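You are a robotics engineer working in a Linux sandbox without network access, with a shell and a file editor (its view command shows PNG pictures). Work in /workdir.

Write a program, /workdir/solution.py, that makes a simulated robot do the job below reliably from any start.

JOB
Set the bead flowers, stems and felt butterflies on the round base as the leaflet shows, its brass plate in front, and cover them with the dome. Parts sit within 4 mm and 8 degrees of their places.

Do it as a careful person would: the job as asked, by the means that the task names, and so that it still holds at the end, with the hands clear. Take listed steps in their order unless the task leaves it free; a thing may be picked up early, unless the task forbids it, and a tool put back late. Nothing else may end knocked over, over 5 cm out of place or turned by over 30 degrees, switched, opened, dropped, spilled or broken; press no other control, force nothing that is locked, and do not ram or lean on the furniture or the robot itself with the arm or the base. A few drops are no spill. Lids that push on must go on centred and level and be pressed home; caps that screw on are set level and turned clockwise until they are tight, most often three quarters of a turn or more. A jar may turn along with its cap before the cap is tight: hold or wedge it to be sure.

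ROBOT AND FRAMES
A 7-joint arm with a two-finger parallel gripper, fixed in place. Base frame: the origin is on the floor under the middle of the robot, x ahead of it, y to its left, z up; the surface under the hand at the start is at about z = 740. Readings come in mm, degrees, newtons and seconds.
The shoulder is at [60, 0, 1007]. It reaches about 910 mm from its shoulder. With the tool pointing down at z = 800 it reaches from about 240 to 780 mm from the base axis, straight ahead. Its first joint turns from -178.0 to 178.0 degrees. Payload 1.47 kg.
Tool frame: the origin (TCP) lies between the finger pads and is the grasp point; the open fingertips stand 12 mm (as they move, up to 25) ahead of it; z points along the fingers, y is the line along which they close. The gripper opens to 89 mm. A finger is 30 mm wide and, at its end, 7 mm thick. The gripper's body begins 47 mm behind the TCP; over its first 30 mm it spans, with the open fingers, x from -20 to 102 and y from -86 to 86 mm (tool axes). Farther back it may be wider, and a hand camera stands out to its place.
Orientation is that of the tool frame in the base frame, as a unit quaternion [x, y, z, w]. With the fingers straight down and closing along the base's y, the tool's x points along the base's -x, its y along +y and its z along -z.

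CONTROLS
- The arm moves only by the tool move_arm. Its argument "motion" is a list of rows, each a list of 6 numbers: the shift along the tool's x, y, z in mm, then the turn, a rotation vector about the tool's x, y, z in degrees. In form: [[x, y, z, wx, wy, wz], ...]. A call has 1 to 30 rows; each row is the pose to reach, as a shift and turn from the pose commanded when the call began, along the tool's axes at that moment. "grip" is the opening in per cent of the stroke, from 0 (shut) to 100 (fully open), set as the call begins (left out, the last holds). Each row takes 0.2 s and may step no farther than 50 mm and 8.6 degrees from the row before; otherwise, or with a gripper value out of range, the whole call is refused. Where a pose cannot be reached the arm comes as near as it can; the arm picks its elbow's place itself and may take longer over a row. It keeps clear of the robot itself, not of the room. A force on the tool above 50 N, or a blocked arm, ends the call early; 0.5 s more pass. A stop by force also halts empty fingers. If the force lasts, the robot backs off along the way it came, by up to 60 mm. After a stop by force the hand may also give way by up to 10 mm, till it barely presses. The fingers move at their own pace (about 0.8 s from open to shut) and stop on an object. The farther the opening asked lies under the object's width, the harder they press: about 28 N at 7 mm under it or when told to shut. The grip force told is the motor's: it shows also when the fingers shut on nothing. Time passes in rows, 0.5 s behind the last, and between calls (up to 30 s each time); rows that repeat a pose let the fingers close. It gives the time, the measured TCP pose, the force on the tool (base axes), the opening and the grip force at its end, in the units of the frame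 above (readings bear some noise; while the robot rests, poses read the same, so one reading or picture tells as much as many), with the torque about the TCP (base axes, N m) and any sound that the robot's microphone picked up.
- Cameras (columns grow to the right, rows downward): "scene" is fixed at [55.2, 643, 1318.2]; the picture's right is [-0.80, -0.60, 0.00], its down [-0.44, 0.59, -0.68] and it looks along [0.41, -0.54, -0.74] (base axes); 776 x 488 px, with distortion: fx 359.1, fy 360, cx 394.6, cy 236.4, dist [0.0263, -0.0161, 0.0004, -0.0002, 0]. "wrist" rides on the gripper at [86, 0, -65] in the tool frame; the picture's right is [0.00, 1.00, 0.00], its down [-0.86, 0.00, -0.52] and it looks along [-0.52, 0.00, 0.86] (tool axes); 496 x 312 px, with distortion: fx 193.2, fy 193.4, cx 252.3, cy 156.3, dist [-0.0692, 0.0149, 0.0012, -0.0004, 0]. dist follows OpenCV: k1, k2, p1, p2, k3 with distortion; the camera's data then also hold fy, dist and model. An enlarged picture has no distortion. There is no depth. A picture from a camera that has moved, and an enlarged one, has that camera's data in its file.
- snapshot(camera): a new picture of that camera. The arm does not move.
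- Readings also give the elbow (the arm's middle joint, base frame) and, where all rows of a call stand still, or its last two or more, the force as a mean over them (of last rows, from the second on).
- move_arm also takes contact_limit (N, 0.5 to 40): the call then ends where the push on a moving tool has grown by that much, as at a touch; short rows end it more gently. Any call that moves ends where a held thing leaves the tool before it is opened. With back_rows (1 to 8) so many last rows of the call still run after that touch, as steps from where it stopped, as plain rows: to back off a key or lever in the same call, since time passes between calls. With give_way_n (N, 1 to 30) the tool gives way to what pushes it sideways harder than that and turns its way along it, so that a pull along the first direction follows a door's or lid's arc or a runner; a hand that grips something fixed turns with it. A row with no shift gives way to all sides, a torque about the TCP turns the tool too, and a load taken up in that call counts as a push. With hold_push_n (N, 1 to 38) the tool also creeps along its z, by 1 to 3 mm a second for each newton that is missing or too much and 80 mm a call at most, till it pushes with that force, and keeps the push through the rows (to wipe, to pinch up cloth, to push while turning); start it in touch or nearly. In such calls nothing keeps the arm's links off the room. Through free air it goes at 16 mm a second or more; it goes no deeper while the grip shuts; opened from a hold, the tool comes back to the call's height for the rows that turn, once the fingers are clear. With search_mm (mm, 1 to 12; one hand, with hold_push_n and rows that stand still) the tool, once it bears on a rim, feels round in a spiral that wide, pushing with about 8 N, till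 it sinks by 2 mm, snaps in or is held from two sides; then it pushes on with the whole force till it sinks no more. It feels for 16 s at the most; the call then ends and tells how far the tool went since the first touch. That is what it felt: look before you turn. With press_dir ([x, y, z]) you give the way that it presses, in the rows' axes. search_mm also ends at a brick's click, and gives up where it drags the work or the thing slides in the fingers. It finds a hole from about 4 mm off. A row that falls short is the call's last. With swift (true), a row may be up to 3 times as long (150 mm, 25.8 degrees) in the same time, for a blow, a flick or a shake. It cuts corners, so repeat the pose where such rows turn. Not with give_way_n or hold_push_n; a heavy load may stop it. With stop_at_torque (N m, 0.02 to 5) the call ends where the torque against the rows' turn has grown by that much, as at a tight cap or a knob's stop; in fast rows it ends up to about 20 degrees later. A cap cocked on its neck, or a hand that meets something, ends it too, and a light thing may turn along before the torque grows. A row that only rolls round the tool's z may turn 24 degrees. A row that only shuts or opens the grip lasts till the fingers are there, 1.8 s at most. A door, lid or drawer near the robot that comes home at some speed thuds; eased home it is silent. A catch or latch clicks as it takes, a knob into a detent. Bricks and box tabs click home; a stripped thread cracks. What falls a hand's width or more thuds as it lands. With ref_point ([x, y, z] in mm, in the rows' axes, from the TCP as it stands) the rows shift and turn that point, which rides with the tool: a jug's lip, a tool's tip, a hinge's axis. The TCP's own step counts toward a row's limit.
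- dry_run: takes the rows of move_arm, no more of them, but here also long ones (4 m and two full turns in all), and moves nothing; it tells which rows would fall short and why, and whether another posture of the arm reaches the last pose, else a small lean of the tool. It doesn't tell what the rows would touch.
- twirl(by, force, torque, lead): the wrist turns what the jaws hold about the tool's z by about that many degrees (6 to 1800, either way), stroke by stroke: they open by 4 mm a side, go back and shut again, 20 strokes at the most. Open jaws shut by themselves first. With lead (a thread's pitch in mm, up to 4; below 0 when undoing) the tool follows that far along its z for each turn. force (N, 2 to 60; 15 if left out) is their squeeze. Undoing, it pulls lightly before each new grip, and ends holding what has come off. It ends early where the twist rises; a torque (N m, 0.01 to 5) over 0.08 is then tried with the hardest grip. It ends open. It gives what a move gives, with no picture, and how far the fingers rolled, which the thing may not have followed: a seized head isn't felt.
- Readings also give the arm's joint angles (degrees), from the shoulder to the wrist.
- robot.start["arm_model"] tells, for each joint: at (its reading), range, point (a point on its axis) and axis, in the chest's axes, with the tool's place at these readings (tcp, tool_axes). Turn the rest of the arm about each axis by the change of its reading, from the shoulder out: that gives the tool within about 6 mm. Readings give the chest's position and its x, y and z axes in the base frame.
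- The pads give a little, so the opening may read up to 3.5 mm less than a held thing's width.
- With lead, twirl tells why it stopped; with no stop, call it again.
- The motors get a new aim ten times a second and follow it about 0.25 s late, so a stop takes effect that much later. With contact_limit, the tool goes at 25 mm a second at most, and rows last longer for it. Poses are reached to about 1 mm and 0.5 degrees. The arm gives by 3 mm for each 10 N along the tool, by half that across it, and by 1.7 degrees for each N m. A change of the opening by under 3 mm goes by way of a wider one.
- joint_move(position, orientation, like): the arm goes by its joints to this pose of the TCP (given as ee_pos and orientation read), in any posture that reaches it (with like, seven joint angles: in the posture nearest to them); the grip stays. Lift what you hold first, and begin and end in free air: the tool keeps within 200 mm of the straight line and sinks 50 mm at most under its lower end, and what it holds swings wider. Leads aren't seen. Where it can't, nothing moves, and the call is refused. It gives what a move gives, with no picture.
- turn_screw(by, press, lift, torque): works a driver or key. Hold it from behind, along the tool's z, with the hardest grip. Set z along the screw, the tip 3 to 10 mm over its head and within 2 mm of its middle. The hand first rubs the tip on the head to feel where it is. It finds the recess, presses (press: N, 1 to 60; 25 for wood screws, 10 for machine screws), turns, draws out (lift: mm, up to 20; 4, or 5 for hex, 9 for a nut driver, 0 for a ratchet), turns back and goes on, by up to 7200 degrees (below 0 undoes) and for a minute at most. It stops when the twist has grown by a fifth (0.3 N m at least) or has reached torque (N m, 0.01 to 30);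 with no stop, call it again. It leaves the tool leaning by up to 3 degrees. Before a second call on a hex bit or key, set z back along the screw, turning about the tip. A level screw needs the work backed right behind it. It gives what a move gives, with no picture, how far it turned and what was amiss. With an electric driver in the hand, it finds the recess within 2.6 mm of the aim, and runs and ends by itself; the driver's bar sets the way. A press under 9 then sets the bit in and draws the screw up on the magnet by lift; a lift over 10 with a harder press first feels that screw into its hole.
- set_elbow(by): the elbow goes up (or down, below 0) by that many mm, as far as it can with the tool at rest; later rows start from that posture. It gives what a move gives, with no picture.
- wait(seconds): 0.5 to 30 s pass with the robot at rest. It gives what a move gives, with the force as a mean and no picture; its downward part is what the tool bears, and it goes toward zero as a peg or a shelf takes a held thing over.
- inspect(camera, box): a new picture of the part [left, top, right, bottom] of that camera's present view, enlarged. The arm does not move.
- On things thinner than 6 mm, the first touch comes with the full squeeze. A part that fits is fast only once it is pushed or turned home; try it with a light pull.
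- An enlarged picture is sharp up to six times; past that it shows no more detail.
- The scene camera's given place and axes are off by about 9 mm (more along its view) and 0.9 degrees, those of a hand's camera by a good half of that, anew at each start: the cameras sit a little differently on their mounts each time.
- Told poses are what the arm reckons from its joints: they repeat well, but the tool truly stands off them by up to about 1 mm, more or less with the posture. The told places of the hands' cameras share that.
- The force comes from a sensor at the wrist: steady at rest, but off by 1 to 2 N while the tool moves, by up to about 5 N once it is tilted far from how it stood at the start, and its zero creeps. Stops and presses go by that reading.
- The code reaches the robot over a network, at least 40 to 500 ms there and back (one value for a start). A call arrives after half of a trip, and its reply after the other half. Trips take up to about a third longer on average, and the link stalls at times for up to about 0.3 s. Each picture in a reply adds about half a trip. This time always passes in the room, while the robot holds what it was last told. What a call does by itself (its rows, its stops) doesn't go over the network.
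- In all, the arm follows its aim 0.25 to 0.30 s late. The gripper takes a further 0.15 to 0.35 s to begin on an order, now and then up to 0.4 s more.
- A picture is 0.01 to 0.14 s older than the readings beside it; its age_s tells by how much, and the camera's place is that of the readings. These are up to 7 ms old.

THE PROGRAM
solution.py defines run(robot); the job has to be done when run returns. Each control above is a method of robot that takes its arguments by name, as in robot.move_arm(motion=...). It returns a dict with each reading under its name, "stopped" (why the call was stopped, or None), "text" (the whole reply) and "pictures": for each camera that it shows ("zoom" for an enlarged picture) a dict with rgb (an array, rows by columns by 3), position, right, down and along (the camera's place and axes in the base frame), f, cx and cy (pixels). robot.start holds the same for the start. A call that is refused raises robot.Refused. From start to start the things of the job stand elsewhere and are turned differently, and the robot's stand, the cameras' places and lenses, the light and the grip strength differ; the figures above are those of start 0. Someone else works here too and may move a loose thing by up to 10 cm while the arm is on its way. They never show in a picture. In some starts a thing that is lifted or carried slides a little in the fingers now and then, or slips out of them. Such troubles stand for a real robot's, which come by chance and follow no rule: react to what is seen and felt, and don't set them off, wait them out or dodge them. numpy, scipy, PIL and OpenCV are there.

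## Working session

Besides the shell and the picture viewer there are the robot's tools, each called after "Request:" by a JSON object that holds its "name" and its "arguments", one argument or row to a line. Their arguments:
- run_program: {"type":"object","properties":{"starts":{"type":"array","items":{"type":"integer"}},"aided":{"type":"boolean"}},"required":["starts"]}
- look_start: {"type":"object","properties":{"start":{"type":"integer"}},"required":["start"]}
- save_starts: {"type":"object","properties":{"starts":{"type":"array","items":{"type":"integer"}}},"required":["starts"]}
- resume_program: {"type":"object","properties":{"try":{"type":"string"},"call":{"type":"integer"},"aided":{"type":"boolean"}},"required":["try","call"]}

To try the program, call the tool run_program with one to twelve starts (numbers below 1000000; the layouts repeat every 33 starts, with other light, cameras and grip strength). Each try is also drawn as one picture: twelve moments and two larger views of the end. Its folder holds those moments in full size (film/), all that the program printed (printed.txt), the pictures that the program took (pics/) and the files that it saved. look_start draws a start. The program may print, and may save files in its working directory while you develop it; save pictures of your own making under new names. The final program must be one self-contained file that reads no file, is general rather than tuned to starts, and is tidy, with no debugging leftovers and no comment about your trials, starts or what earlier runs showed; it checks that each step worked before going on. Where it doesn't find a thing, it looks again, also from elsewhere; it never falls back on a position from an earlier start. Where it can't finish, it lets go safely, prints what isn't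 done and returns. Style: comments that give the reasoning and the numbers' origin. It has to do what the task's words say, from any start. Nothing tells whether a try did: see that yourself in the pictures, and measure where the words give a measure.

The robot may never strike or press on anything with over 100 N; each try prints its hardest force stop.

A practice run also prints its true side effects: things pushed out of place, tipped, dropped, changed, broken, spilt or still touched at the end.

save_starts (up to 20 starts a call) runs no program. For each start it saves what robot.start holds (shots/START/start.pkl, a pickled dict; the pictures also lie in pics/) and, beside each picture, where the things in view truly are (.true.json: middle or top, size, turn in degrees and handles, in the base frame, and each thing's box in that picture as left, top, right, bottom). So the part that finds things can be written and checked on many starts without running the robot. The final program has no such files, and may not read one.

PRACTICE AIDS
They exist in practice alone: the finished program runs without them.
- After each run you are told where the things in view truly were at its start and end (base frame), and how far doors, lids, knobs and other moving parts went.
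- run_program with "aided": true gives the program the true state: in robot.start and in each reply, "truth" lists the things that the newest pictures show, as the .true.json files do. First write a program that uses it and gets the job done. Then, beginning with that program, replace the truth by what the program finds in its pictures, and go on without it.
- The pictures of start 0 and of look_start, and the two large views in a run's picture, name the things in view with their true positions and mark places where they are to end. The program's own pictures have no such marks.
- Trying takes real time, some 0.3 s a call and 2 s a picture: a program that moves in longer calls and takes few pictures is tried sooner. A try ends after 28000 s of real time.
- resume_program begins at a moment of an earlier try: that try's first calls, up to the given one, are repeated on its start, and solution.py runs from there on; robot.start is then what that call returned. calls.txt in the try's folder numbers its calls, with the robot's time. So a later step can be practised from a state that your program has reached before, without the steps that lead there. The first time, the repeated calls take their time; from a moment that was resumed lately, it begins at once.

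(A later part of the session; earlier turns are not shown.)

View /workdir/m.png

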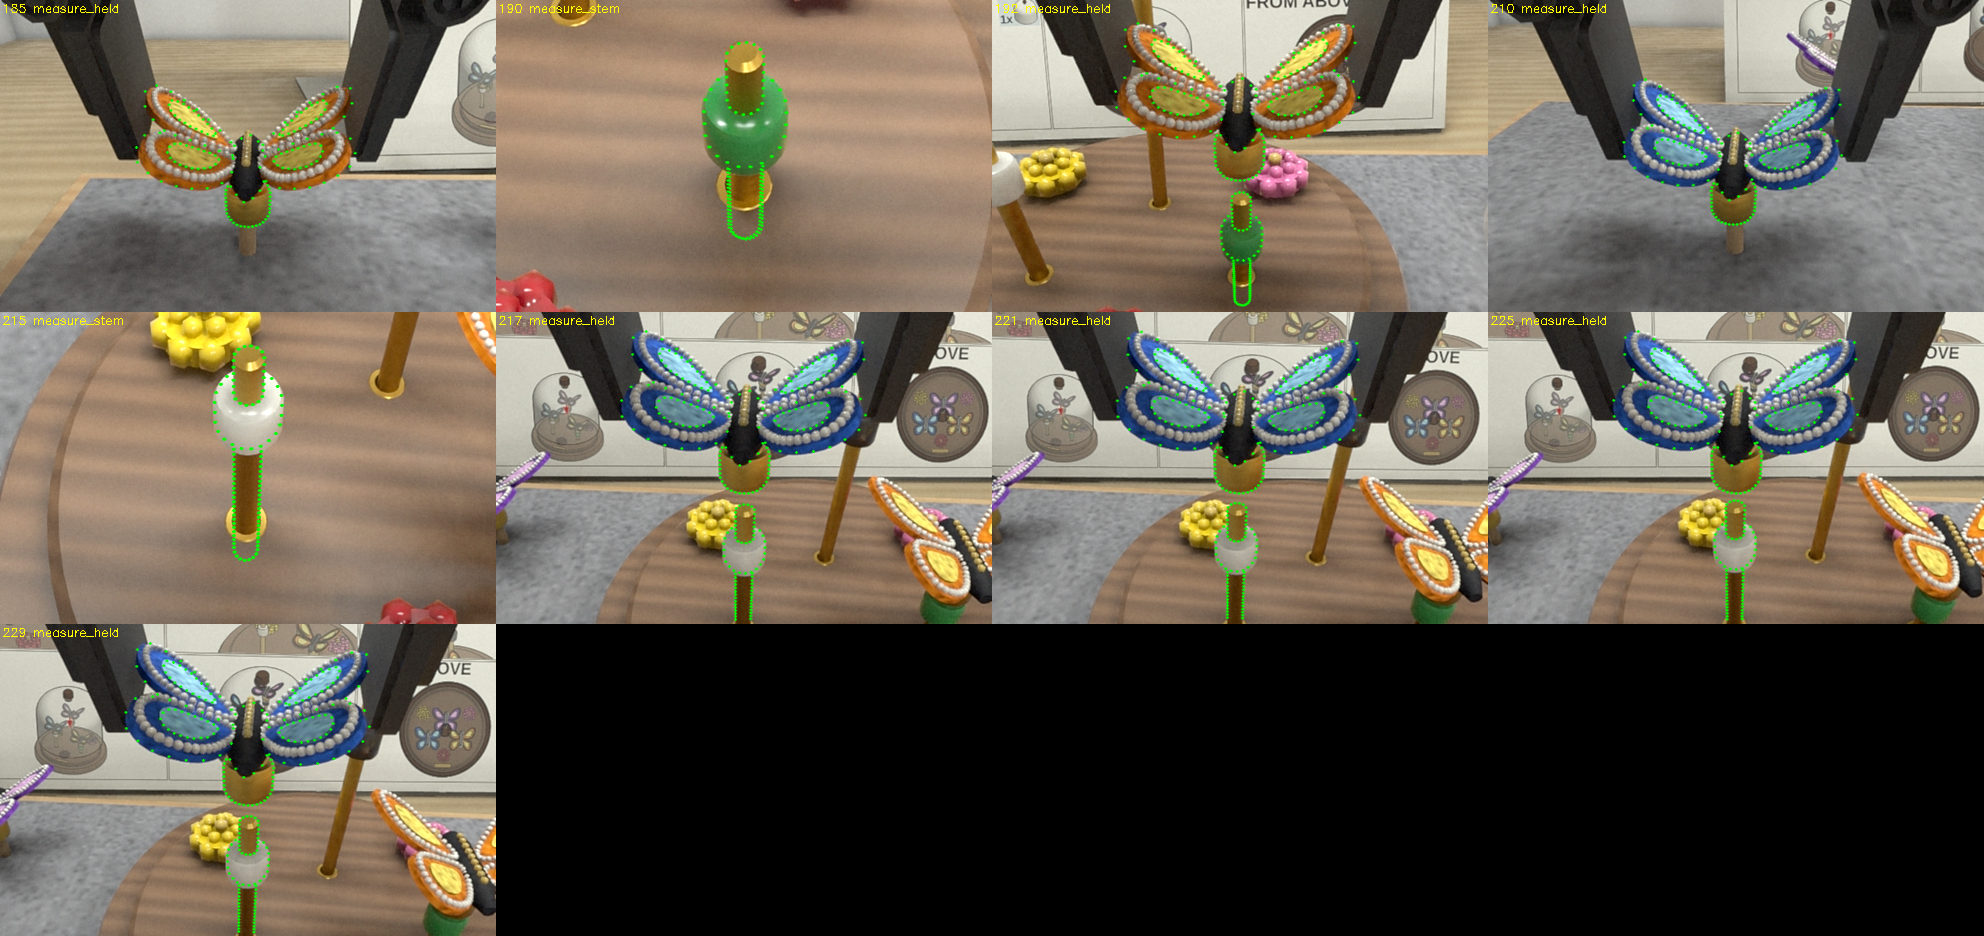

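```bash
cd /workdir && ls && cat mk.sh && wc -l src/*.py logw.py && cat src/p1_base.py src/p2_arm.py
```

```text
cal.pkl
cal0.py
core0.py
dv.py
gains.pkl
lib0.py
logw.py
m.png
m2.png
m3.png
meas.py
mk.sh
mont.py
pics
runs
shots
solution.py
src
start0
t1.py
t2.py
t3.py
t4.py
t5.py
t6.py
t7.py
t8.py
tab.py
tg.py
tour.py
tr.sh
vf.py
#!/bin/bash
cd /workdir; cat src/p*.py logw.py > solution.py; python -m pyflakes solution.py 2>/dev/null; python -c "import ast;ast.parse(open('solution.py').read())"; wc -l solution.py
  167 src/p1_base.py
  149 src/p2_arm.py
  108 src/p3a_base.py
  197 src/p3b_shapes.py
   86 src/p3c_search.py
   73 src/p3d_room.py
  456 src/p4_job.py
   48 logw.py
 1284 total
"""Dome display: flowers, stems and butterflies go on the walnut base, and the dome over them.

Everything is found with the wrist camera. A part is looked at before it is gripped, measured
in the fingers before it is put down, and measured again once it has been let go.
Lengths are in mm, angles in degrees, forces in N.
"""
from collections import namedtuple
from itertools import combinations, permutations, product

import cv2
import numpy as np
from scipy.ndimage import map_coordinates
from scipy.optimize import least_squares
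from scipy.spatial.transform import Rotation


class Trouble(Exception):
    """A step did not work out; the text says what was seen or felt."""


# ---------------------------------------------------------------------------------- geometry

UP = np.array([0., 0., 1.])


def vec(*parts):
    return np.hstack(parts).astype(float)


def first(items):
    return items[0]


def norm(v):
    return float(np.linalg.norm(v))


def unit(v):
    return v / np.maximum(np.linalg.norm(v, axis=-1, keepdims=True), 1e-9)


def wrap(angle):
    return (angle + 180) % 360 - 180


def rot(rotation_vector):
    return Rotation.from_rotvec(rotation_vector, degrees=True).as_matrix()


def rotvec(matrix):
    return Rotation.from_matrix(matrix).as_rotvec(degrees=True)


def rz(angle):
    return rot([0, 0, angle])


def heading(angle):
    return rz(angle)[:, 0]


def bearing(v):
    return float(np.degrees(np.arctan2(v[1], v[0])))


def ring(radius, z=0., n=24):
    a = np.arange(n) * 2 * np.pi / n
    return np.c_[radius * np.cos(a), radius * np.sin(a), np.full(n, z)]


class Pose(namedtuple('Pose', 'p R')):
    """Place and axes of a frame; a @ b is b, given in a's frame, in the frame that a is given in."""

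    def __matmul__(self, other):
        return Pose(self.p + self.R @ other.p, self.R @ other.R)

    def inverse(self):
        return Pose(-self.R.T @ self.p, self.R.T)

    def at(self, points):
        return np.asarray(points, float) @ self.R.T + self.p

    def shifted(self, by):
        return Pose(self.p + by, self.R)

    def raised_to(self, z):
        return Pose(vec(self.p[:2], z), self.R)

    @property
    def yaw(self):
        """Turn about the vertical of a frame that stands about upright."""
        return bearing([self.R[0, 0] + self.R[1, 1], self.R[1, 0] - self.R[0, 1]])

    @property
    def tilt(self):
        return float(np.degrees(np.arccos(np.clip(self.R[2, 2], -1, 1))))


def tool_axes(yaw, lean=0.):
    """Fingers down, the camera looking toward the bearing yaw, the fingers leaning that way too."""
    return rz(yaw) @ rot([0, -lean, 0]) @ np.diag([-1., 1., -1.])


def tool_yaw(axes):
    return bearing(axes[:, 1]) - 90


def fingertip(opening):
    """The fingers swing on 55 mm links: their tips are 12 mm ahead of the TCP when open, 25 at most."""
    return 55 * np.sqrt(1 - ((opening / 2 - 9) / 55) ** 2) - 30


# ---------------------------------------------------------------------------------- camera

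# The wrist camera's told place in the tool frame (columns: right, down, along).
MOUNT = Pose(vec(86.35, 0, -65.25), np.array([[0, -.85599, -.517], [1, 0, 0], [0, -.517, .85599]]))


class View:
    """A picture with its camera. mount_error (3 shifts, 3 turns) corrects the camera's told pose."""

    def __init__(self, picture, mount_error=(0,) * 6, gains=(1, 1, 1)):
        self.rgb = picture['rgb'].astype(np.float32) * np.float32(gains)
        self.smooth = cv2.GaussianBlur(self.rgb, (0, 0), .8)
        self.maps = {}
        self.f = vec(picture['f'], picture.get('fy') or picture['f'])
        self.centre = vec(picture['cx'], picture['cy'])
        self.dist = picture.get('dist')
        self.size = vec(self.rgb.shape[1::-1])
        axes = np.stack([picture[k] for k in ('right', 'down', 'along')], 1)
        self.told = Pose(vec(picture['position']), Rotation.from_matrix(axes).as_matrix())
        self.tool = self.told @ MOUNT.inverse()
        self.correct(mount_error)

    def correct(self, mount_error):
        self.eye = self.told @ Pose(vec(mount_error[:3]), rot(mount_error[3:6]))
        return self

    def depth(self, points):
        return (points - self.eye.p) @ self.eye.R[:, 2]

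    def project(self, points):
        q = (points - self.eye.p) @ self.eye.R
        z = np.maximum(q[..., 2], 1.)
        x, y = np.clip(q[..., 0] / z, -3, 3), np.clip(q[..., 1] / z, -3, 3)
        if self.dist is not None:
            k1, k2, p1, p2, k3 = self.dist
            r = np.minimum(x * x + y * y, 3.)
            g = 1 + r * (k1 + r * (k2 + r * k3))
            x, y = (x * g + 2 * p1 * x * y + p2 * (r + 2 * x * x),
                    y * g + p1 * (r + 2 * y * y) + 2 * p2 * x * y)
        return np.stack([x, y], -1) * self.f + self.centre

    def inside(self, pixels, margin=2):
        return ((pixels >= margin) & (pixels <= self.size - 1 - margin)).all(-1)

    def sample(self, image, pixels):
        """Values of an image of this view at an (n, m, 2) array of pixels; 0 off the picture."""
        return cv2.remap(image, pixels.astype(np.float32), None, cv2.INTER_LINEAR)


def grid(centre, half, step):
    """Level square of points around centre, as a (rows, columns, 3) array; x grows with the column."""
    g = np.arange(-int(half / step), int(half / step) + 1) * float(step)
    x, y = np.meshgrid(g, g)
    return np.stack([x, y, 0 * x], -1) + centre



# ---------------------------------------------------------------------------------- arm

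# From the arm model: the shoulder's place, the stretched length from there to the wrist joint,
# and the way from the wrist joint to the TCP across and along the tool.
SHOULDER = vec(60, 0, 1007)
ARM_LENGTH, WRIST_ACROSS, WRIST_ALONG = 649., 76., 247.
OPEN = 88.8
STILL = [0.] * 6


def outward(point):
    return bearing(point - SHOULDER)


def posture(pose):
    """Distance from shoulder to wrist joint, and the last joint's angle, with the elbow straight up."""
    along = pose.R[:, 2]
    flange = pose.p - WRIST_ALONG * along - SHOULDER
    out = unit(flange * [1, 1, 0])
    across = unit(out - (out @ along) * along)
    roll = -bearing([across @ pose.R[:, 0], across @ pose.R[:, 1]])
    return norm(flange - WRIST_ACROSS * across), roll


def reachable(pose):
    """Keeps 12 mm off the stretched arm, and as far out as the task's 240 mm for the folded one."""
    return 200 < posture(pose)[0] < ARM_LENGTH - 12 and norm(pose.p[:2]) > 250


def drawn_in(pose):
    """The pose, brought toward the robot as far as the arm's length asks."""
    for _ in range(8):
        pose = pose.shifted(-heading(outward(pose.p)) * max(posture(pose)[0] - (ARM_LENGTH - 13), 0))
    return pose


class Arm:
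    """Moves in the base frame, the grip in mm, and pictures with a corrected camera."""

    def __init__(self, robot):
        self.robot = robot
        self.lens = robot.start['pictures']['wrist']
        self.mount_error = np.zeros(6)
        self.gains = np.ones(3)
        self._read(robot.start)

    def _read(self, reply, aim=None):
        self.opening = reply['gripper_width']
        self.force = vec(reply['contact_force'])
        self.roll = reply['joint angles'][6]
        self.pose = Pose(vec(reply['ee_pos']), Rotation.from_quat(reply['orientation']).as_matrix())
        # Rows count from the commanded pose, so an aim that was reached beats the noisy reading.
        if aim and self.near(aim, 2):
            self.pose = aim
        return reply['stopped']

    def _call(self, control, aim=None, **arguments):
        try:
            return self._read(getattr(self.robot, control)(**arguments), aim)
        except self.robot.Refused as refusal:
            raise Trouble(f'the arm refused a move: {refusal}') from None

    def near(self, pose, mm):
        return norm(pose.p - self.pose.p) < mm and norm(rotvec(pose.R.T @ self.pose.R)) < .6 * mm

    def send(self, poses, opening=None, **options):
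        """One call with a row for each pose. Returns why it was stopped, or None."""
        back = self.pose.inverse()
        rows = [vec(q.p, rotvec(q.R)).tolist() for q in (back @ pose for pose in poses)]
        if opening is not None:
            options['grip'] = float(np.clip(100 * opening / OPEN, 0, 100))
        return self._call('move_arm', poses[-1], motion=rows, **options)

    def _swing(self, start, goal):
        """Turn about the vertical from start to goal, the way round that the last joint allows.

        The joint ends at 175 degrees; the arm makes up some 25 more by moving its elbow aside.
        """
        turn = wrap(tool_yaw(goal.R) - tool_yaw(start.R))
        now = self.roll + wrap(posture(start)[1] - self.roll)
        about = now - turn + wrap(outward(goal.p) - outward(start.p))
        then = about + wrap(posture(goal)[1] - about)
        return turn + 360 * np.sign(then) * (abs(then) > 200)

    def way(self, start, goal, speed=160., turn_rate=35.):
        """The rows of a straight move, cut into calls that each start and end softly."""
        swing = self._swing(start, goal)
        rest = rotvec(start.R.T @ rz(-swing) @ goal.R)
        angle = abs(swing) + norm(rest)
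        # A row takes 0.2 s; one call takes 30 rows, two of which go to the soft start and end.
        rows = max(norm(goal.p - start.p) / (.2 * speed), angle / (.2 * turn_rate), 1)
        calls = int(np.ceil(max(rows / 26, angle / 170)))
        n = int(np.ceil(rows / calls)) + 2
        steps = np.minimum(np.minimum(np.arange(n), np.arange(n)[::-1]) * .34 + .33, 1) if n > 3 else np.ones(2)
        return [[drawn_in(Pose(start.p + s * (goal.p - start.p), rz(s * swing) @ start.R @ rot(s * rest)))
                 for s in (call + np.cumsum(steps) / steps.sum()) / calls] for call in range(calls)]

    def go(self, goal, speed=160., **options):
        """Straight move. Returns why it ended early, or None."""
        for poses in self.way(self.pose, goal, speed):
            stopped = self.send(poses, **options)
            if not stopped and not self.near(poses[-1], 4):
                self.rest()
                stopped = None if self.near(poses[-1], 4) else 'it fell short'
            if stopped:
                return stopped
        return None

    def move(self, goal, **options):
        """A move that has to arrive."""
        stopped = self.go(goal, **options)
        if stopped:
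            raise Trouble(f'a move ended early ({stopped})')

    def unfold(self, goal):
        """Goes by the joints, into the posture with the elbow up and the wrist unflipped."""
        self._call('joint_move', position=goal.p.tolist(), orientation=Rotation.from_matrix(goal.R).as_quat().tolist(),
                   like=[outward(goal.p), 15, 0, 95, 0, 80, posture(goal)[1]])

    def grip(self, opening):
        """Opening 0 squeezes with the full force."""
        self.send([self.pose], opening)

    def rest(self):
        self._call('wait', self.pose, seconds=.5)

    def _view(self, picture):
        view = View(picture, self.mount_error, self.gains)
        # The camera's told pose is steadier than the TCP's. But each move misses anew by some 0.3 mm,
        # so only a part of this miss tells of the commanded pose.
        off, share = self.pose.inverse() @ view.tool, .35 if self.near(view.tool, 2) else 1
        self.pose = self.pose @ Pose(share * off.p, rot(share * rotvec(off.R)))
        return view

    def snapshot(self):
        return self._view(self.robot.snapshot(camera='wrist')['pictures']['wrist'])

    def zoom(self, point, half):
        """Enlarged picture that shows half mm above and below the point."""
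        eye = self.pose @ MOUNT
        wide = View(dict(self.lens, position=eye.p, right=eye.R[:, 0], down=eye.R[:, 1], along=eye.R[:, 2]),
                    self.mount_error)
        share = np.clip(2 * wide.f[1] * half / max(wide.depth(point), 1) / wide.size[1], 1 / 6, 1)
        reach = share * wide.size / 2
        middle = np.clip(wide.project(point), reach, wide.size - reach)
        box = [int(round(x)) for x in vec(middle - reach, middle + reach)]
        return self._view(self.robot.inspect(camera='wrist', box=box)['pictures']['zoom'])
```

```bash
cd /workdir && cat src/p3a_base.py src/p3b_shapes.py
```

```text
# ---------------------------------------------------------------------------------- the base's holes

# Heights and sizes, measured in calibrated pictures. The base's frame has its origin in the middle
# of the platform, x to the right and y to the back; the brass plate lies at -y.
BOARD_Z, BASE_Z, HOLE_DEPTH, LEDGE_DROP = 750., 780., 16., 8.
HOLES = dict(red=(0, -53), yellow=(-50, 35), pink=(50, 35), short=(36, -18), medium=(-36, -18), long=(0, 22))
HOLES = {name: vec(place, 0) for name, place in HOLES.items()}


def disc(step, outer, inner=0., reach=None):
    """Averaging kernel over a disc or ring, for maps with that step."""
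    r = np.linalg.norm(grid(0, reach or outer, step), axis=-1)
    mask = ((r >= inner) & (r <= outer)).astype(np.float32)
    return mask / mask.sum()


def peaks(score, apart, count, least):
    """Cells of the highest local maxima, best first."""
    tops = (score >= cv2.dilate(score, np.ones((2 * apart + 1,) * 2, np.uint8))) & (score > least)
    return sorted(zip(*np.nonzero(tops)), key=lambda cell: -score[cell])[:count]


def brown_discs(view):
    """Where the base may be, as (score, point): discs of its size that are redder than all round them.

    Only differences of log(red / blue) count, so the camera's colour cast drops out.
    """
    step = 4
    points = grid(vec(300, 0, BASE_Z - LEDGE_DROP), 950, step)
    pixels = view.project(points)
    seen = (view.inside(pixels) & (view.depth(points) > 50)).astype(np.float32)
    smooth = cv2.blur(view.rgb, (3, 3)) + 6
    redness = view.sample(np.log(smooth[..., 0] / smooth[..., 2]), pixels) * seen

    def mean(kernel):
        share = cv2.filter2D(seen, -1, kernel)
        return np.where(share > .4, cv2.filter2D(redness, -1, kernel) / np.maximum(share, .4), np.nan)

    around = grid(0, 130, step)
    sector = np.floor(np.arctan2(around[..., 1], around[..., 0]) / np.pi * 4) % 8
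    drops = []
    for k in range(8):
        inner, outer = (disc(step, *radii, reach=130) * (sector == k) for radii in ((92, 50), (130, 108)))
        drops.append(mean(inner / inner.sum()) - mean(outer / outer.sum()))
    # The worst two sectors are left out, since a finger or the board's frame may lie there.
    score = np.sort(np.nan_to_num(drops), axis=0)[2:5].mean(0).astype(np.float32)
    return [(score[cell], vec(points[cell][:2], BASE_Z)) for cell in peaks(score, 25, 3, .06)]


def hole_map(view, centre, half):
    """Level points around centre, and how much each looks like a dark hole in a bright brass ring."""
    step = .5
    points = grid(centre, half, step)
    pixels = view.project(points)
    light = np.log(view.sample(view.rgb[..., :2].mean(-1), pixels) + 8)
    score = cv2.filter2D(light, -1, disc(step, 4.6, 3.6, 5) - disc(step, 2.5, 0, 5))
    return points, score * cv2.erode(view.inside(pixels).astype(np.uint8), np.ones((21, 21), np.uint8))


def hole_centre(view, point):
    """Fits a circle to the step from the dark hole to its ring, along 32 rays."""
    light = cv2.GaussianBlur(view.rgb[..., :2].mean(-1), (0, 0), .6)
    rays, radii = ring(1, n=32), np.arange(1.5, 4.6, .05)
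    for _ in range(2):
        pixels = view.project(point + rays[:, None] * radii[:, None])
        profiles = map_coordinates(light, [pixels[..., 1], pixels[..., 0]], mode='nearest')
        edge = radii[np.gradient(profiles, axis=1).argmax(1)]
        circle = least_squares(lambda x: rays[:, :2] @ x[:2] + x[2] - edge, [0, 0, 3.1], loss='cauchy', f_scale=.15)
        point = point + vec(circle.x[:2], 0)
    return point


def match_holes(view, centre, slack):
    """The empty base's pose and its holes by name, from one picture; None without five holes in pattern."""
    points, score = hole_map(view, centre, 65 + slack)
    found = np.array([points[cell] for cell in peaks(score, 10, 12, .2)]).reshape(-1, 3)
    pattern, best = np.array(list(HOLES.values())), None
    for a, b in permutations(found, 2):
        for p, q in combinations(pattern, 2):
            if abs(norm(a - b) / norm(p - q) - 1) < .07:
                turn = rz(bearing(b - a) - bearing(q - p))
                pose = Pose((a + b) / 2 - turn @ (p + q) / 2, turn)
                gaps = np.linalg.norm(pose.at(pattern)[:, None] - found, axis=2)
                misfit = np.minimum(gaps.min(1), 4).sum()
                if (gaps.min(1) < 4).sum() >= 5 and (best is None or misfit < best[0]):
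                    best = misfit, pose, gaps
    if best is None:
        return None
    return best[1], {name: hole_centre(view, found[gaps.argmin()])
                     for name, gaps in zip(HOLES, best[2]) if gaps.min() < 4}


def calibrate(sightings, base):
    """The camera's mount error and the base's pose that explain the holes' pixels in all views.

    sightings are (view, hole's name, pixel). The task gives the mount's error as some 5 mm and 0.5 degrees.
    """
    def misfit(x):
        pose, rest = Pose(x[6:9], rz(x[9])), [x[:3] / 5, x[3:6] / .5, x[8:9] - BASE_Z]
        for view, name, pixel in sightings:
            point = pose.at(HOLES[name])
            rest.append((view.correct(x[:6]).project(point) - pixel) * view.depth(point) / view.f / .2)
        return np.concatenate(rest)

    fit = least_squares(misfit, vec(np.zeros(6), base.p, base.yaw), loss='soft_l1')
    return fit.x[:6], Pose(fit.x[6:9], rz(fit.x[9])), .2 * float(np.median(np.abs(fit.fun[7:])))


# ---------------------------------------------------------------------------------- shapes

# Hue, its half width, least and most saturation of each material, with the grey felt as white point.
COLOURS = {
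    'red': (-4, 13, .33, 2), 'pink': (-29, 17, .27, 2), 'yellow': (49, 10, .42, 2), 'green': (130, 45, .28, 2),
    'blue': (-148, 30, .26, 2), 'purple': (-75, 30, .19, 2), 'orange': (37, 22, .5, 2),
    'blue patch': (-161, 13, .24, .6), 'purple patch': (-57, 17, .17, .46), 'orange patch': (51, 12, .42, 2),
    'brass': (39, 14, .48, 2), 'walnut': (21, 9, .13, .6), 'felt': (0, 360, -1, .16)}


def likeness(view, colour):
    """Picture of how much each pixel is of that colour. Only its differences count, 1 being a full step."""
    if colour not in view.maps:
        hue, saturation, value = cv2.split(cv2.cvtColor(view.smooth, cv2.COLOR_RGB2HSV))
        saturation = saturation * value / (value + 5)  # the grain in dark places is no colour
        if colour in ('white', 'black'):
            like = np.log2(value + 5) * (1.5 if colour == 'white' else -1) - 4 * saturation
        else:
            middle, half, least, most = COLOURS[colour]
            margins = (half - np.abs(wrap(hue - middle))) / 8, (saturation - least) / .14, (most - saturation) / .14
            like = np.clip(np.minimum.reduce(margins) + .5, 0, 1)
        view.maps[colour] = like.astype(np.float32)
    return view.maps[colour]


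# A shape is a list of convex pieces. band is how far a piece's colour reaches in from its outline, samples
# how many places of the outline are looked at, and of two pieces that with the nearer anchor hides the other.
Piece = namedtuple('Piece', 'points colour band samples anchor trust')


def piece(points, colour, band, samples, anchor=None, trust=1.):
    points = np.concatenate(points)
    return Piece(points, colour, band, samples, points.mean(0) if anchor is None else anchor, trust)


def turned(profile, colour, band, samples, **more):
    """Piece that is round about the z axis, from (radius, height) pairs."""
    return piece([ring(radius, z, 36 if radius > 8 else 20) for radius, z in profile], colour, band, samples, **more)


def flower_shape(colour):
    """Origin at the pin's foot."""
    return [turned([(6, 16), (14.6, 20), (14.6, 25), (8.5, 30), (1.5, 32)], colour, 3, 60),
            turned([(2.3, 0), (2.9, .6), (2.9, 16)], 'brass', 1.5, 50)]


def stem_shape(length, bead):
    """Origin at the foot."""
    return [turned([(2.3, 0), (2.9, .6), (2.9, length - 23)], 'brass', 1.5, 70),
            turned([(5.2, length - 23), (6.7, length - 20), (6.7, length - 14), (5.7, length - 11.5)], bead, 2, 24,
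                   trust=1. if bead == 'green' else .5),
            turned([(2.9, length - 11.5), (2.9, length - .8), (2.1, length)], 'brass', 1.5, 24)]


# Outlines in the wing's plane, which rises by 27 degrees: (out from the body, toward the head).
WINGS = ([(3.5, 3), (5, .5), (10, -.8), (16, -1), (22, .3), (27, 3.5), (31, 9), (33.5, 15), (34, 20), (32.5, 22.8),
          (29, 23.8), (24, 22.8), (17, 19), (10, 13), (5, 7.5)],
         [(3.3, -2), (8, -1), (15, -2), (22, -4), (26, -7.5), (27.8, -12), (27.5, -17), (25, -21), (20, -23),
          (14, -22), (8, -17), (4, -10)])
PATCHES = ([(10.1, 5.6), (13.1, 4.4), (17.6, 4.3), (21.4, 5.2), (23.8, 7.2), (25.5, 10.2), (26.2, 14.5), (25.2, 16.8),
            (22.3, 17.3), (18.7, 16), (14.5, 12.4), (10.9, 8.3)],
           [(8.1, -6.3), (10.5, -5.8), (16.2, -7.2), (19.4, -8.4), (20.8, -11), (20.8, -15), (19.3, -17.6),
            (16.5, -18.3), (13, -16.8), (10, -13.4), (8.2, -9)])


def butterfly_shape(colour):
    """Origin in the socket's mouth, the head toward y."""
    pieces = [turned([(5.7, 0), (6.8, 2), (6.8, 9), (6, 11)], 'brass', 1.5, 40),
              piece([ring(r, y, 12)[:, [0, 2, 1]] + 17.7 * UP for r, y in ((1.5, -17), (4.7, -9), (4.7, 9), (2.8, 16))],
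                    'black', 1.5, 16, trust=.3)]
    for side in (1, -1):
        out, up = vec(side * .891, 0, .454), vec(-side * .454, 0, .891)
        for wing, patch in zip(WINGS, PATCHES):
            wing, patch = (np.array(flat) @ [out, [0, 1, 0]] + 19.65 * UP for flat in (wing, patch))
            pieces += [piece([wing - .6 * up, wing - 3.2 * up], colour, 5, 16, anchor=wing.mean(0), trust=.3),
                       piece([patch], colour + ' patch', 1.5, 20, anchor=wing.mean(0) + .1 * up)]
    return pieces


# The dome is known by its knob; the origin is in the middle of the glass's rim.
KNOB = [turned([(10.5, 140.5), (13.9, 146), (13.9, 157), (12.7, 161)], 'walnut', 3, 60)]
# The board's felt, and the base with its brass plate.
FELT = [piece([[(x, y, 0) for x in (-362, 362) for y in (-157, 157)]], 'felt', 6, 160)]
BASE = [turned([(98, -30), (100, -28), (100, -10), (98, -8)], 'walnut', 5, 90, anchor=-500 * UP),
        piece([[(x, y, .3) for x in (-18, 18) for y in (-79, -71)]], 'brass', 2, 30)]

Outline = namedtuple('Outline', 'piece points pixels normals scale')


def outlines(shape, pose, view):
    """The visible outline of each piece: points of the shape, their pixels, outward normals and pixels per mm."""
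    found, covers = [], []
    for one in sorted(shape, key=lambda one: norm(pose.at(one.anchor) - view.eye.p)):
        corners = view.project(pose.at(one.points))
        loop = cv2.convexHull(corners.astype(np.float32), returnPoints=False)[:, 0]
        if len(loop) < 3:
            continue
        sides = corners[np.roll(loop, -1)] - corners[loop]
        normals, lengths = unit(sides[:, ::-1] * [1, -1]), np.linalg.norm(sides, axis=1)
        along = (np.arange(one.samples) + .5) / one.samples * lengths.sum()
        side = np.searchsorted(np.cumsum(lengths), along)
        share = ((np.cumsum(lengths)[side] - along) / lengths[side])[:, None]
        points = share * one.points[loop[side]] + (1 - share) * one.points[np.roll(loop, -1)[side]]
        world = pose.at(points)
        pixels, scale = view.project(world), view.f[0] / np.maximum(view.depth(world), 1)
        free = view.inside(pixels, 3) & (view.depth(world) > 30)
        for starts, outward in covers:
            free &= ((pixels[:, None] - starts) * outward).sum(-1).max(1) > .4 * scale
        covers.append((corners[loop], normals))
        if free.any():
            found.append(Outline(one, points[free], pixels[free], normals[side][free], scale[free]))
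    return found


def across(line, offsets):
    """Pixels along the outline's normals, at offsets in mm: (points, offsets, 2)."""
    return line.pixels[:, None] + line.normals[:, None] * (line.scale[:, None] * offsets)[..., None]


def supports(shape, pose, view, shifts):
    """Share of the shape's outline, 0 to 1, at which the picture steps from the piece's colour to another.

    There is one value for each of the (n, 2) shifts of the outline, in pixels.
    """
    total, count = np.zeros(len(shifts)), 0
    for line in outlines(shape, pose, view):
        depths = np.array([-1, -.5, .5, 1]) * max(line.piece.band, 2 / line.scale.mean())
        probes = across(line, depths).reshape(-1, 2) + shifts[:, None]
        values = view.sample(likeness(view, line.piece.colour), probes).reshape(len(shifts), -1, 4)
        total += np.clip(values @ [.5, .5, -.5, -.5], -.3, 1).sum(1)
        count += len(line.points)
    # A shape that is mostly off the picture must not score by the little that shows.
    return total / max(count, .4 * sum(one.samples for one in shape))


def support(shape, pose, view):
    return float(supports(shape, pose, view, np.zeros((1, 2)))[0])


def edges(shape, pose, view, reach):
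    """Seeks the true outline within reach mm of the shape's: points, their pixels, normals per mm and weights."""
    found = []
    for line in outlines(shape, pose, view):
        pitch = max(.5 / line.scale.mean(), reach / 30)
        band, span = max(int(line.piece.band / pitch), 3), max(int(reach / pitch), 3)
        offsets = np.arange(-span - band, span + band + 1) * pitch
        probes = across(line, offsets)
        sums = np.cumsum(view.sample(likeness(view, line.piece.colour), probes), axis=1)
        step = np.clip((2 * sums[:, band:-band] - sums[:, :-2 * band] - sums[:, 2 * band:]) / band, 0, 1)
        # The colour's step picks the edge; the steepest change of light places it, without the colour's bias.
        slope = np.linalg.norm(np.gradient(view.sample(view.smooth, probes), axis=1), axis=2)[:, band:-band]
        offsets = offsets[band:-band]
        merit = step ** 2 * (slope + .3 * slope.max(1, keepdims=True)) * np.exp(-.5 * (offsets / offsets[-1]) ** 2)
        best = merit.argmax(1)
        near = merit ** 3 * (np.abs(np.arange(len(offsets)) - best[:, None]) <= 2)
        offset = near @ offsets / (near.sum(1) + 1e-12)
        weight = np.clip(2 * step[np.arange(len(best)), best] - .3, 0, 1) * line.piece.trust
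        found.append((line.points, line.pixels + line.normals * (offset * line.scale)[:, None],
                      line.normals / line.scale[:, None], weight))
    return [np.concatenate(column) for column in zip(*found)]


def fit(shape, pose, views, slack, reach=4., frame=None):
    """The pose near the given one at which the shape's outline lies on the edges in the views.

    slack is the doubt in the given pose: three shifts and three turns in frame (by default the base
    frame's axes at the shape's origin). The search narrows from reach mm to 1.
    """
    frame = frame or Pose(pose.p, np.eye(3))
    local, slack = frame.inverse() @ pose, np.maximum(vec(slack), 1e-3)

    def moved(x):
        return frame @ Pose(x[:3], rot(x[3:6])) @ local

    x = np.zeros(7)  # the last is by how much blur and thresholds swell the outline
    prior = np.diag(1 / vec(slack, .2) ** 2)
    for width in np.geomspace(reach, 1, 3 + int(2 * np.log2(reach))):
        seen = [(view, *columns) for view in views if (columns := edges(shape, moved(x), view, width))]
        if not seen:
            break

        def misfit(y):
            place = moved(y)
            return np.concatenate([((view.project(place.at(points)) - pixels) * normals).sum(1) + y[6]
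                                   for view, points, pixels, normals, _ in seen])

        errors = misfit(x)
        slopes = np.stack([(misfit(x + .01 * unit_step) - errors) / .01 for unit_step in np.eye(7)], 1)
        trust, change = np.concatenate([weights for *_, weights in seen]), np.zeros(7)
        for _ in range(6):
            # Neighbouring edges err alike, so each counts as if it were good to 0.6 mm only.
            weights = trust / (1 + ((errors + slopes @ change) / (.3 * width)) ** 2) / .6 ** 2
            change = -np.linalg.solve(slopes.T * weights @ slopes + prior, slopes.T @ (weights * errors) + prior @ x)
        x = x + change
    return moved(x)
```

```bash
cd /workdir && cat src/p3c_search.py src/p3d_room.py
```

```text
# ---------------------------------------------------------------------------------- the things of the job

class Part:
    """A thing to be set. Its colour is centred on the point spot and covers about radius mm round it."""

    def __init__(self, name, kind, shape, colour, spot, radius, stem=None):
        self.name, self.kind, self.shape, self.colour, self.stem = name, kind, shape, colour, stem
        self.spot, self.radius = spot * UP, radius
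        self.points = np.concatenate([one.points for one in shape])
        self.pose = None  # where it was last seen
        self.done = False

    def __str__(self):
        return 'the dome' if self.kind == 'dome' else f'the {self.name} {self.kind}'


STEM_LENGTHS = dict(short=51.5, medium=75.5, long=99.5)
PEG_HEIGHT = 14.  # of a butterfly's mouth over the board, on its peg


def leaflet_parts():
    """The parts in the order of the leaflet's steps 2 to 7."""
    flowers = [Part(name, 'flower', flower_shape(name), name, 25, 14) for name in ('red', 'yellow', 'pink')]
    stems = [Part(name, 'stem', stem_shape(length, bead), bead, length - 17, 6)
             for (name, length), bead in zip(STEM_LENGTHS.items(), ('green', 'white', 'black'))]
    butterflies = [Part(name, 'butterfly', butterfly_shape(name), name, 26, 24, stem)
                   for name, stem in zip(('orange', 'blue', 'purple'), stems)]
    return flowers + stems + butterflies + [Part('dome', 'dome', KNOB, 'walnut', 152, 13)]


def find_board(view, base):
    """Pose of the felt, with y pointing away from the robot: the best of all rectangles near the base."""
    step, best = 5, (0, None)
    points = grid(vec(base.p[:2], BOARD_Z), 650, step)
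    pixels = view.project(points)
    felt = (view.sample(likeness(view, 'felt'), pixels) - .5) * view.inside(pixels)
    around, out = grid(0, 420, step), bearing(base.p - SHOULDER)
    for yaw in np.arange(out - 180, out, 3):
        beyond = (np.abs(around @ rz(yaw))[..., :2] - FELT[0].points.max(0)[:2]).max(-1)
        border = -np.sign(beyond) * (np.abs(beyond) < 25)
        score = cv2.filter2D(felt.astype(np.float32), -1, border / np.abs(border).sum())
        cell = np.unravel_index(score.argmax(), score.shape)
        if score[cell] > best[0]:
            best = score[cell], Pose(points[cell], rz(yaw))
    return best[1] and fit(FELT, best[1], [view], (20, 20, 0, 0, 0, 4), reach=16)


def blobs(view, part, centre, half, allowed):
    """Points at centre's height, behind which the picture shows a patch of the part's colour and size."""
    step, radius = 2, part.radius
    points = grid(centre, half, step)
    pixels = view.project(points)
    seen = view.inside(pixels) & (view.depth(points) > 40) & allowed(points)
    like = cv2.filter2D(view.sample(likeness(view, part.colour), pixels), -1, disc(step, radius))
    # A patch stands out from both sides in every direction, which a mere edge does not.
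    beside = [np.roll(like, cells, (0, 1)) for cells in np.rint(ring((2 * radius + 3) / step, n=8)[:, :2]).astype(int)]
    score = (like - np.sort(beside, axis=0)[4:7].mean(0)) * seen
    return [points[cell] for cell in peaks(score, radius // step + 3, 5, .06)]


def best_shift(part, pose, view, half):
    """(support, pose) after the best level shift by up to half mm."""
    moves, spot = grid(0, half, half / 6).reshape(-1, 3), pose.at(part.spot)
    scores = supports(part.shape, pose, view, view.project(spot + moves) - view.project(spot))
    return scores.max(), pose.shifted(moves[scores.argmax()])


def search(part, views, stances, centre, half, allowed):
    """Poses in which the views seem to show the part, best first, as (support, pose).

    stances are the (height of the origin, axes) to try, in every turn about the vertical that matters.
    """
    guesses = []
    for view, (height, axes) in product(views, stances):
        lift = axes @ part.spot
        alike = part.kind != 'butterfly' and abs(axes[2, 2]) > .99
        for blob in blobs(view, part, vec(centre[:2], height + lift[2]), half, allowed):
            poses = [Pose(blob - rz(yaw) @ lift, rz(yaw) @ axes) for yaw in range(0, 1 if alike else 360, 12)]
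            guesses.append((*max((best_shift(part, pose, view, .6 * part.radius) for pose in poses), key=first), view))
    found = []
    for _, pose, view in sorted(guesses, key=first, reverse=True)[:6]:
        pose = fit(part.shape, pose, [view], (4, 4, 0, 0, 0, 10), frame=Pose(pose.at(part.spot), np.eye(3)))
        found.append((support(part.shape, pose, view), pose))
    return sorted(found, key=first, reverse=True)


# ---------------------------------------------------------------------------------- clearance

def hand_boxes(opening):
    """The hand's half at y > 0 as boxes (low corner, high corner) in the tool frame.

    The task gives the fingers and the first 30 mm of the body; the rest is read off the scene's pictures.
    """
    tip, side = fingertip(opening), opening / 2
    return np.array([[(-15, side, tip - 20), (15, side + 8, tip)],
                     [(-15, side, tip - 42), (15, side + 17, tip - 20)],
                     [(-19, side - 6, -47), (19, side + 35, tip - 42)],
                     [(-21, 0, -80), (21, side + 42, -46)],
                     [(21, 0, -85), (105, 20, -44)],
                     [(-45, 0, -100), (60, 58, -80)],
                     [(-80, 0, -290), (60, 58, -100)]])


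def gap(boxes, points):
    """Least distance from the points to the boxes; below 0 inside."""
    beyond = np.maximum(boxes[:, :1] - points, points - boxes[:, 1:])
    return float((np.linalg.norm(np.maximum(beyond, 0), axis=2) + np.minimum(beyond.max(2), 0)).min(initial=99))


def corners(boxes):
    return np.array([corner for low, high in boxes for corner in product(*zip(low, high))])


def body(part):
    """Points on the part's surface, in its own frame, at most some 12 mm apart."""
    if part.kind == 'dome':
        glass = [(91, z) for z in range(0, 101, 12)] + [(86, 112), (76, 122), (64, 129), (50, 133), (35, 135)]
        return np.concatenate([part.points[::3]] + [ring(radius, z, 48) for radius, z in glass])
    shaft = [ring(3, z, 4) for z in np.arange(0, part.spot[2], 6)]
    return np.concatenate([part.points[::2]] + shaft)


def part_boxes(part):
    clouds = [body(part)] if part.kind == 'dome' else [one.points for one in part.shape]
    return np.array([(cloud.min(0), cloud.max(0)) for cloud in clouds])


# The leaflet stands 178 mm behind the board's middle and leans back by 30 degrees, up to 255 mm over the felt.
LEAFLET = np.array([(x, 172 + .55 * z, z) for x in range(-420, 421, 20) for z in range(0, 261, 20)], float)


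class Room:
    """Tells how far the hand, and what it holds, stays from the other things as they were last seen."""

    def __init__(self, board, base, others):
        self.base = base
        self.points = np.concatenate([board.at(LEAFLET)] + [part.pose.at(body(part)) for part in others if part.pose])

    def floor(self, points):
        """Height of the felt or of the base under the points."""
        radius = np.linalg.norm((points - self.base.p)[..., :2], axis=-1)
        return self.base.p[2] - np.select([radius < 87, radius < 102], [0, LEDGE_DROP], BASE_Z - BOARD_Z)

    def headroom(self, points):
        return float((points[:, 2] - self.floor(points)).min())

    def hand_headroom(self, tool, opening):
        half = corners(hand_boxes(opening))
        return self.headroom(tool.at(np.r_[half, half * [1, -1, 1]]))

    def hand_gap(self, tool, opening):
        points = tool.inverse().at(self.points[np.linalg.norm(self.points - tool.p, axis=1) < 320])
        points[:, 1] = np.abs(points[:, 1])
        return gap(hand_boxes(opening), points)

    def part_gap(self, part, pose):
        return gap(part_boxes(part), pose.inverse().at(self.points[np.linalg.norm(self.points - pose.p, axis=1) < 230]))
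```

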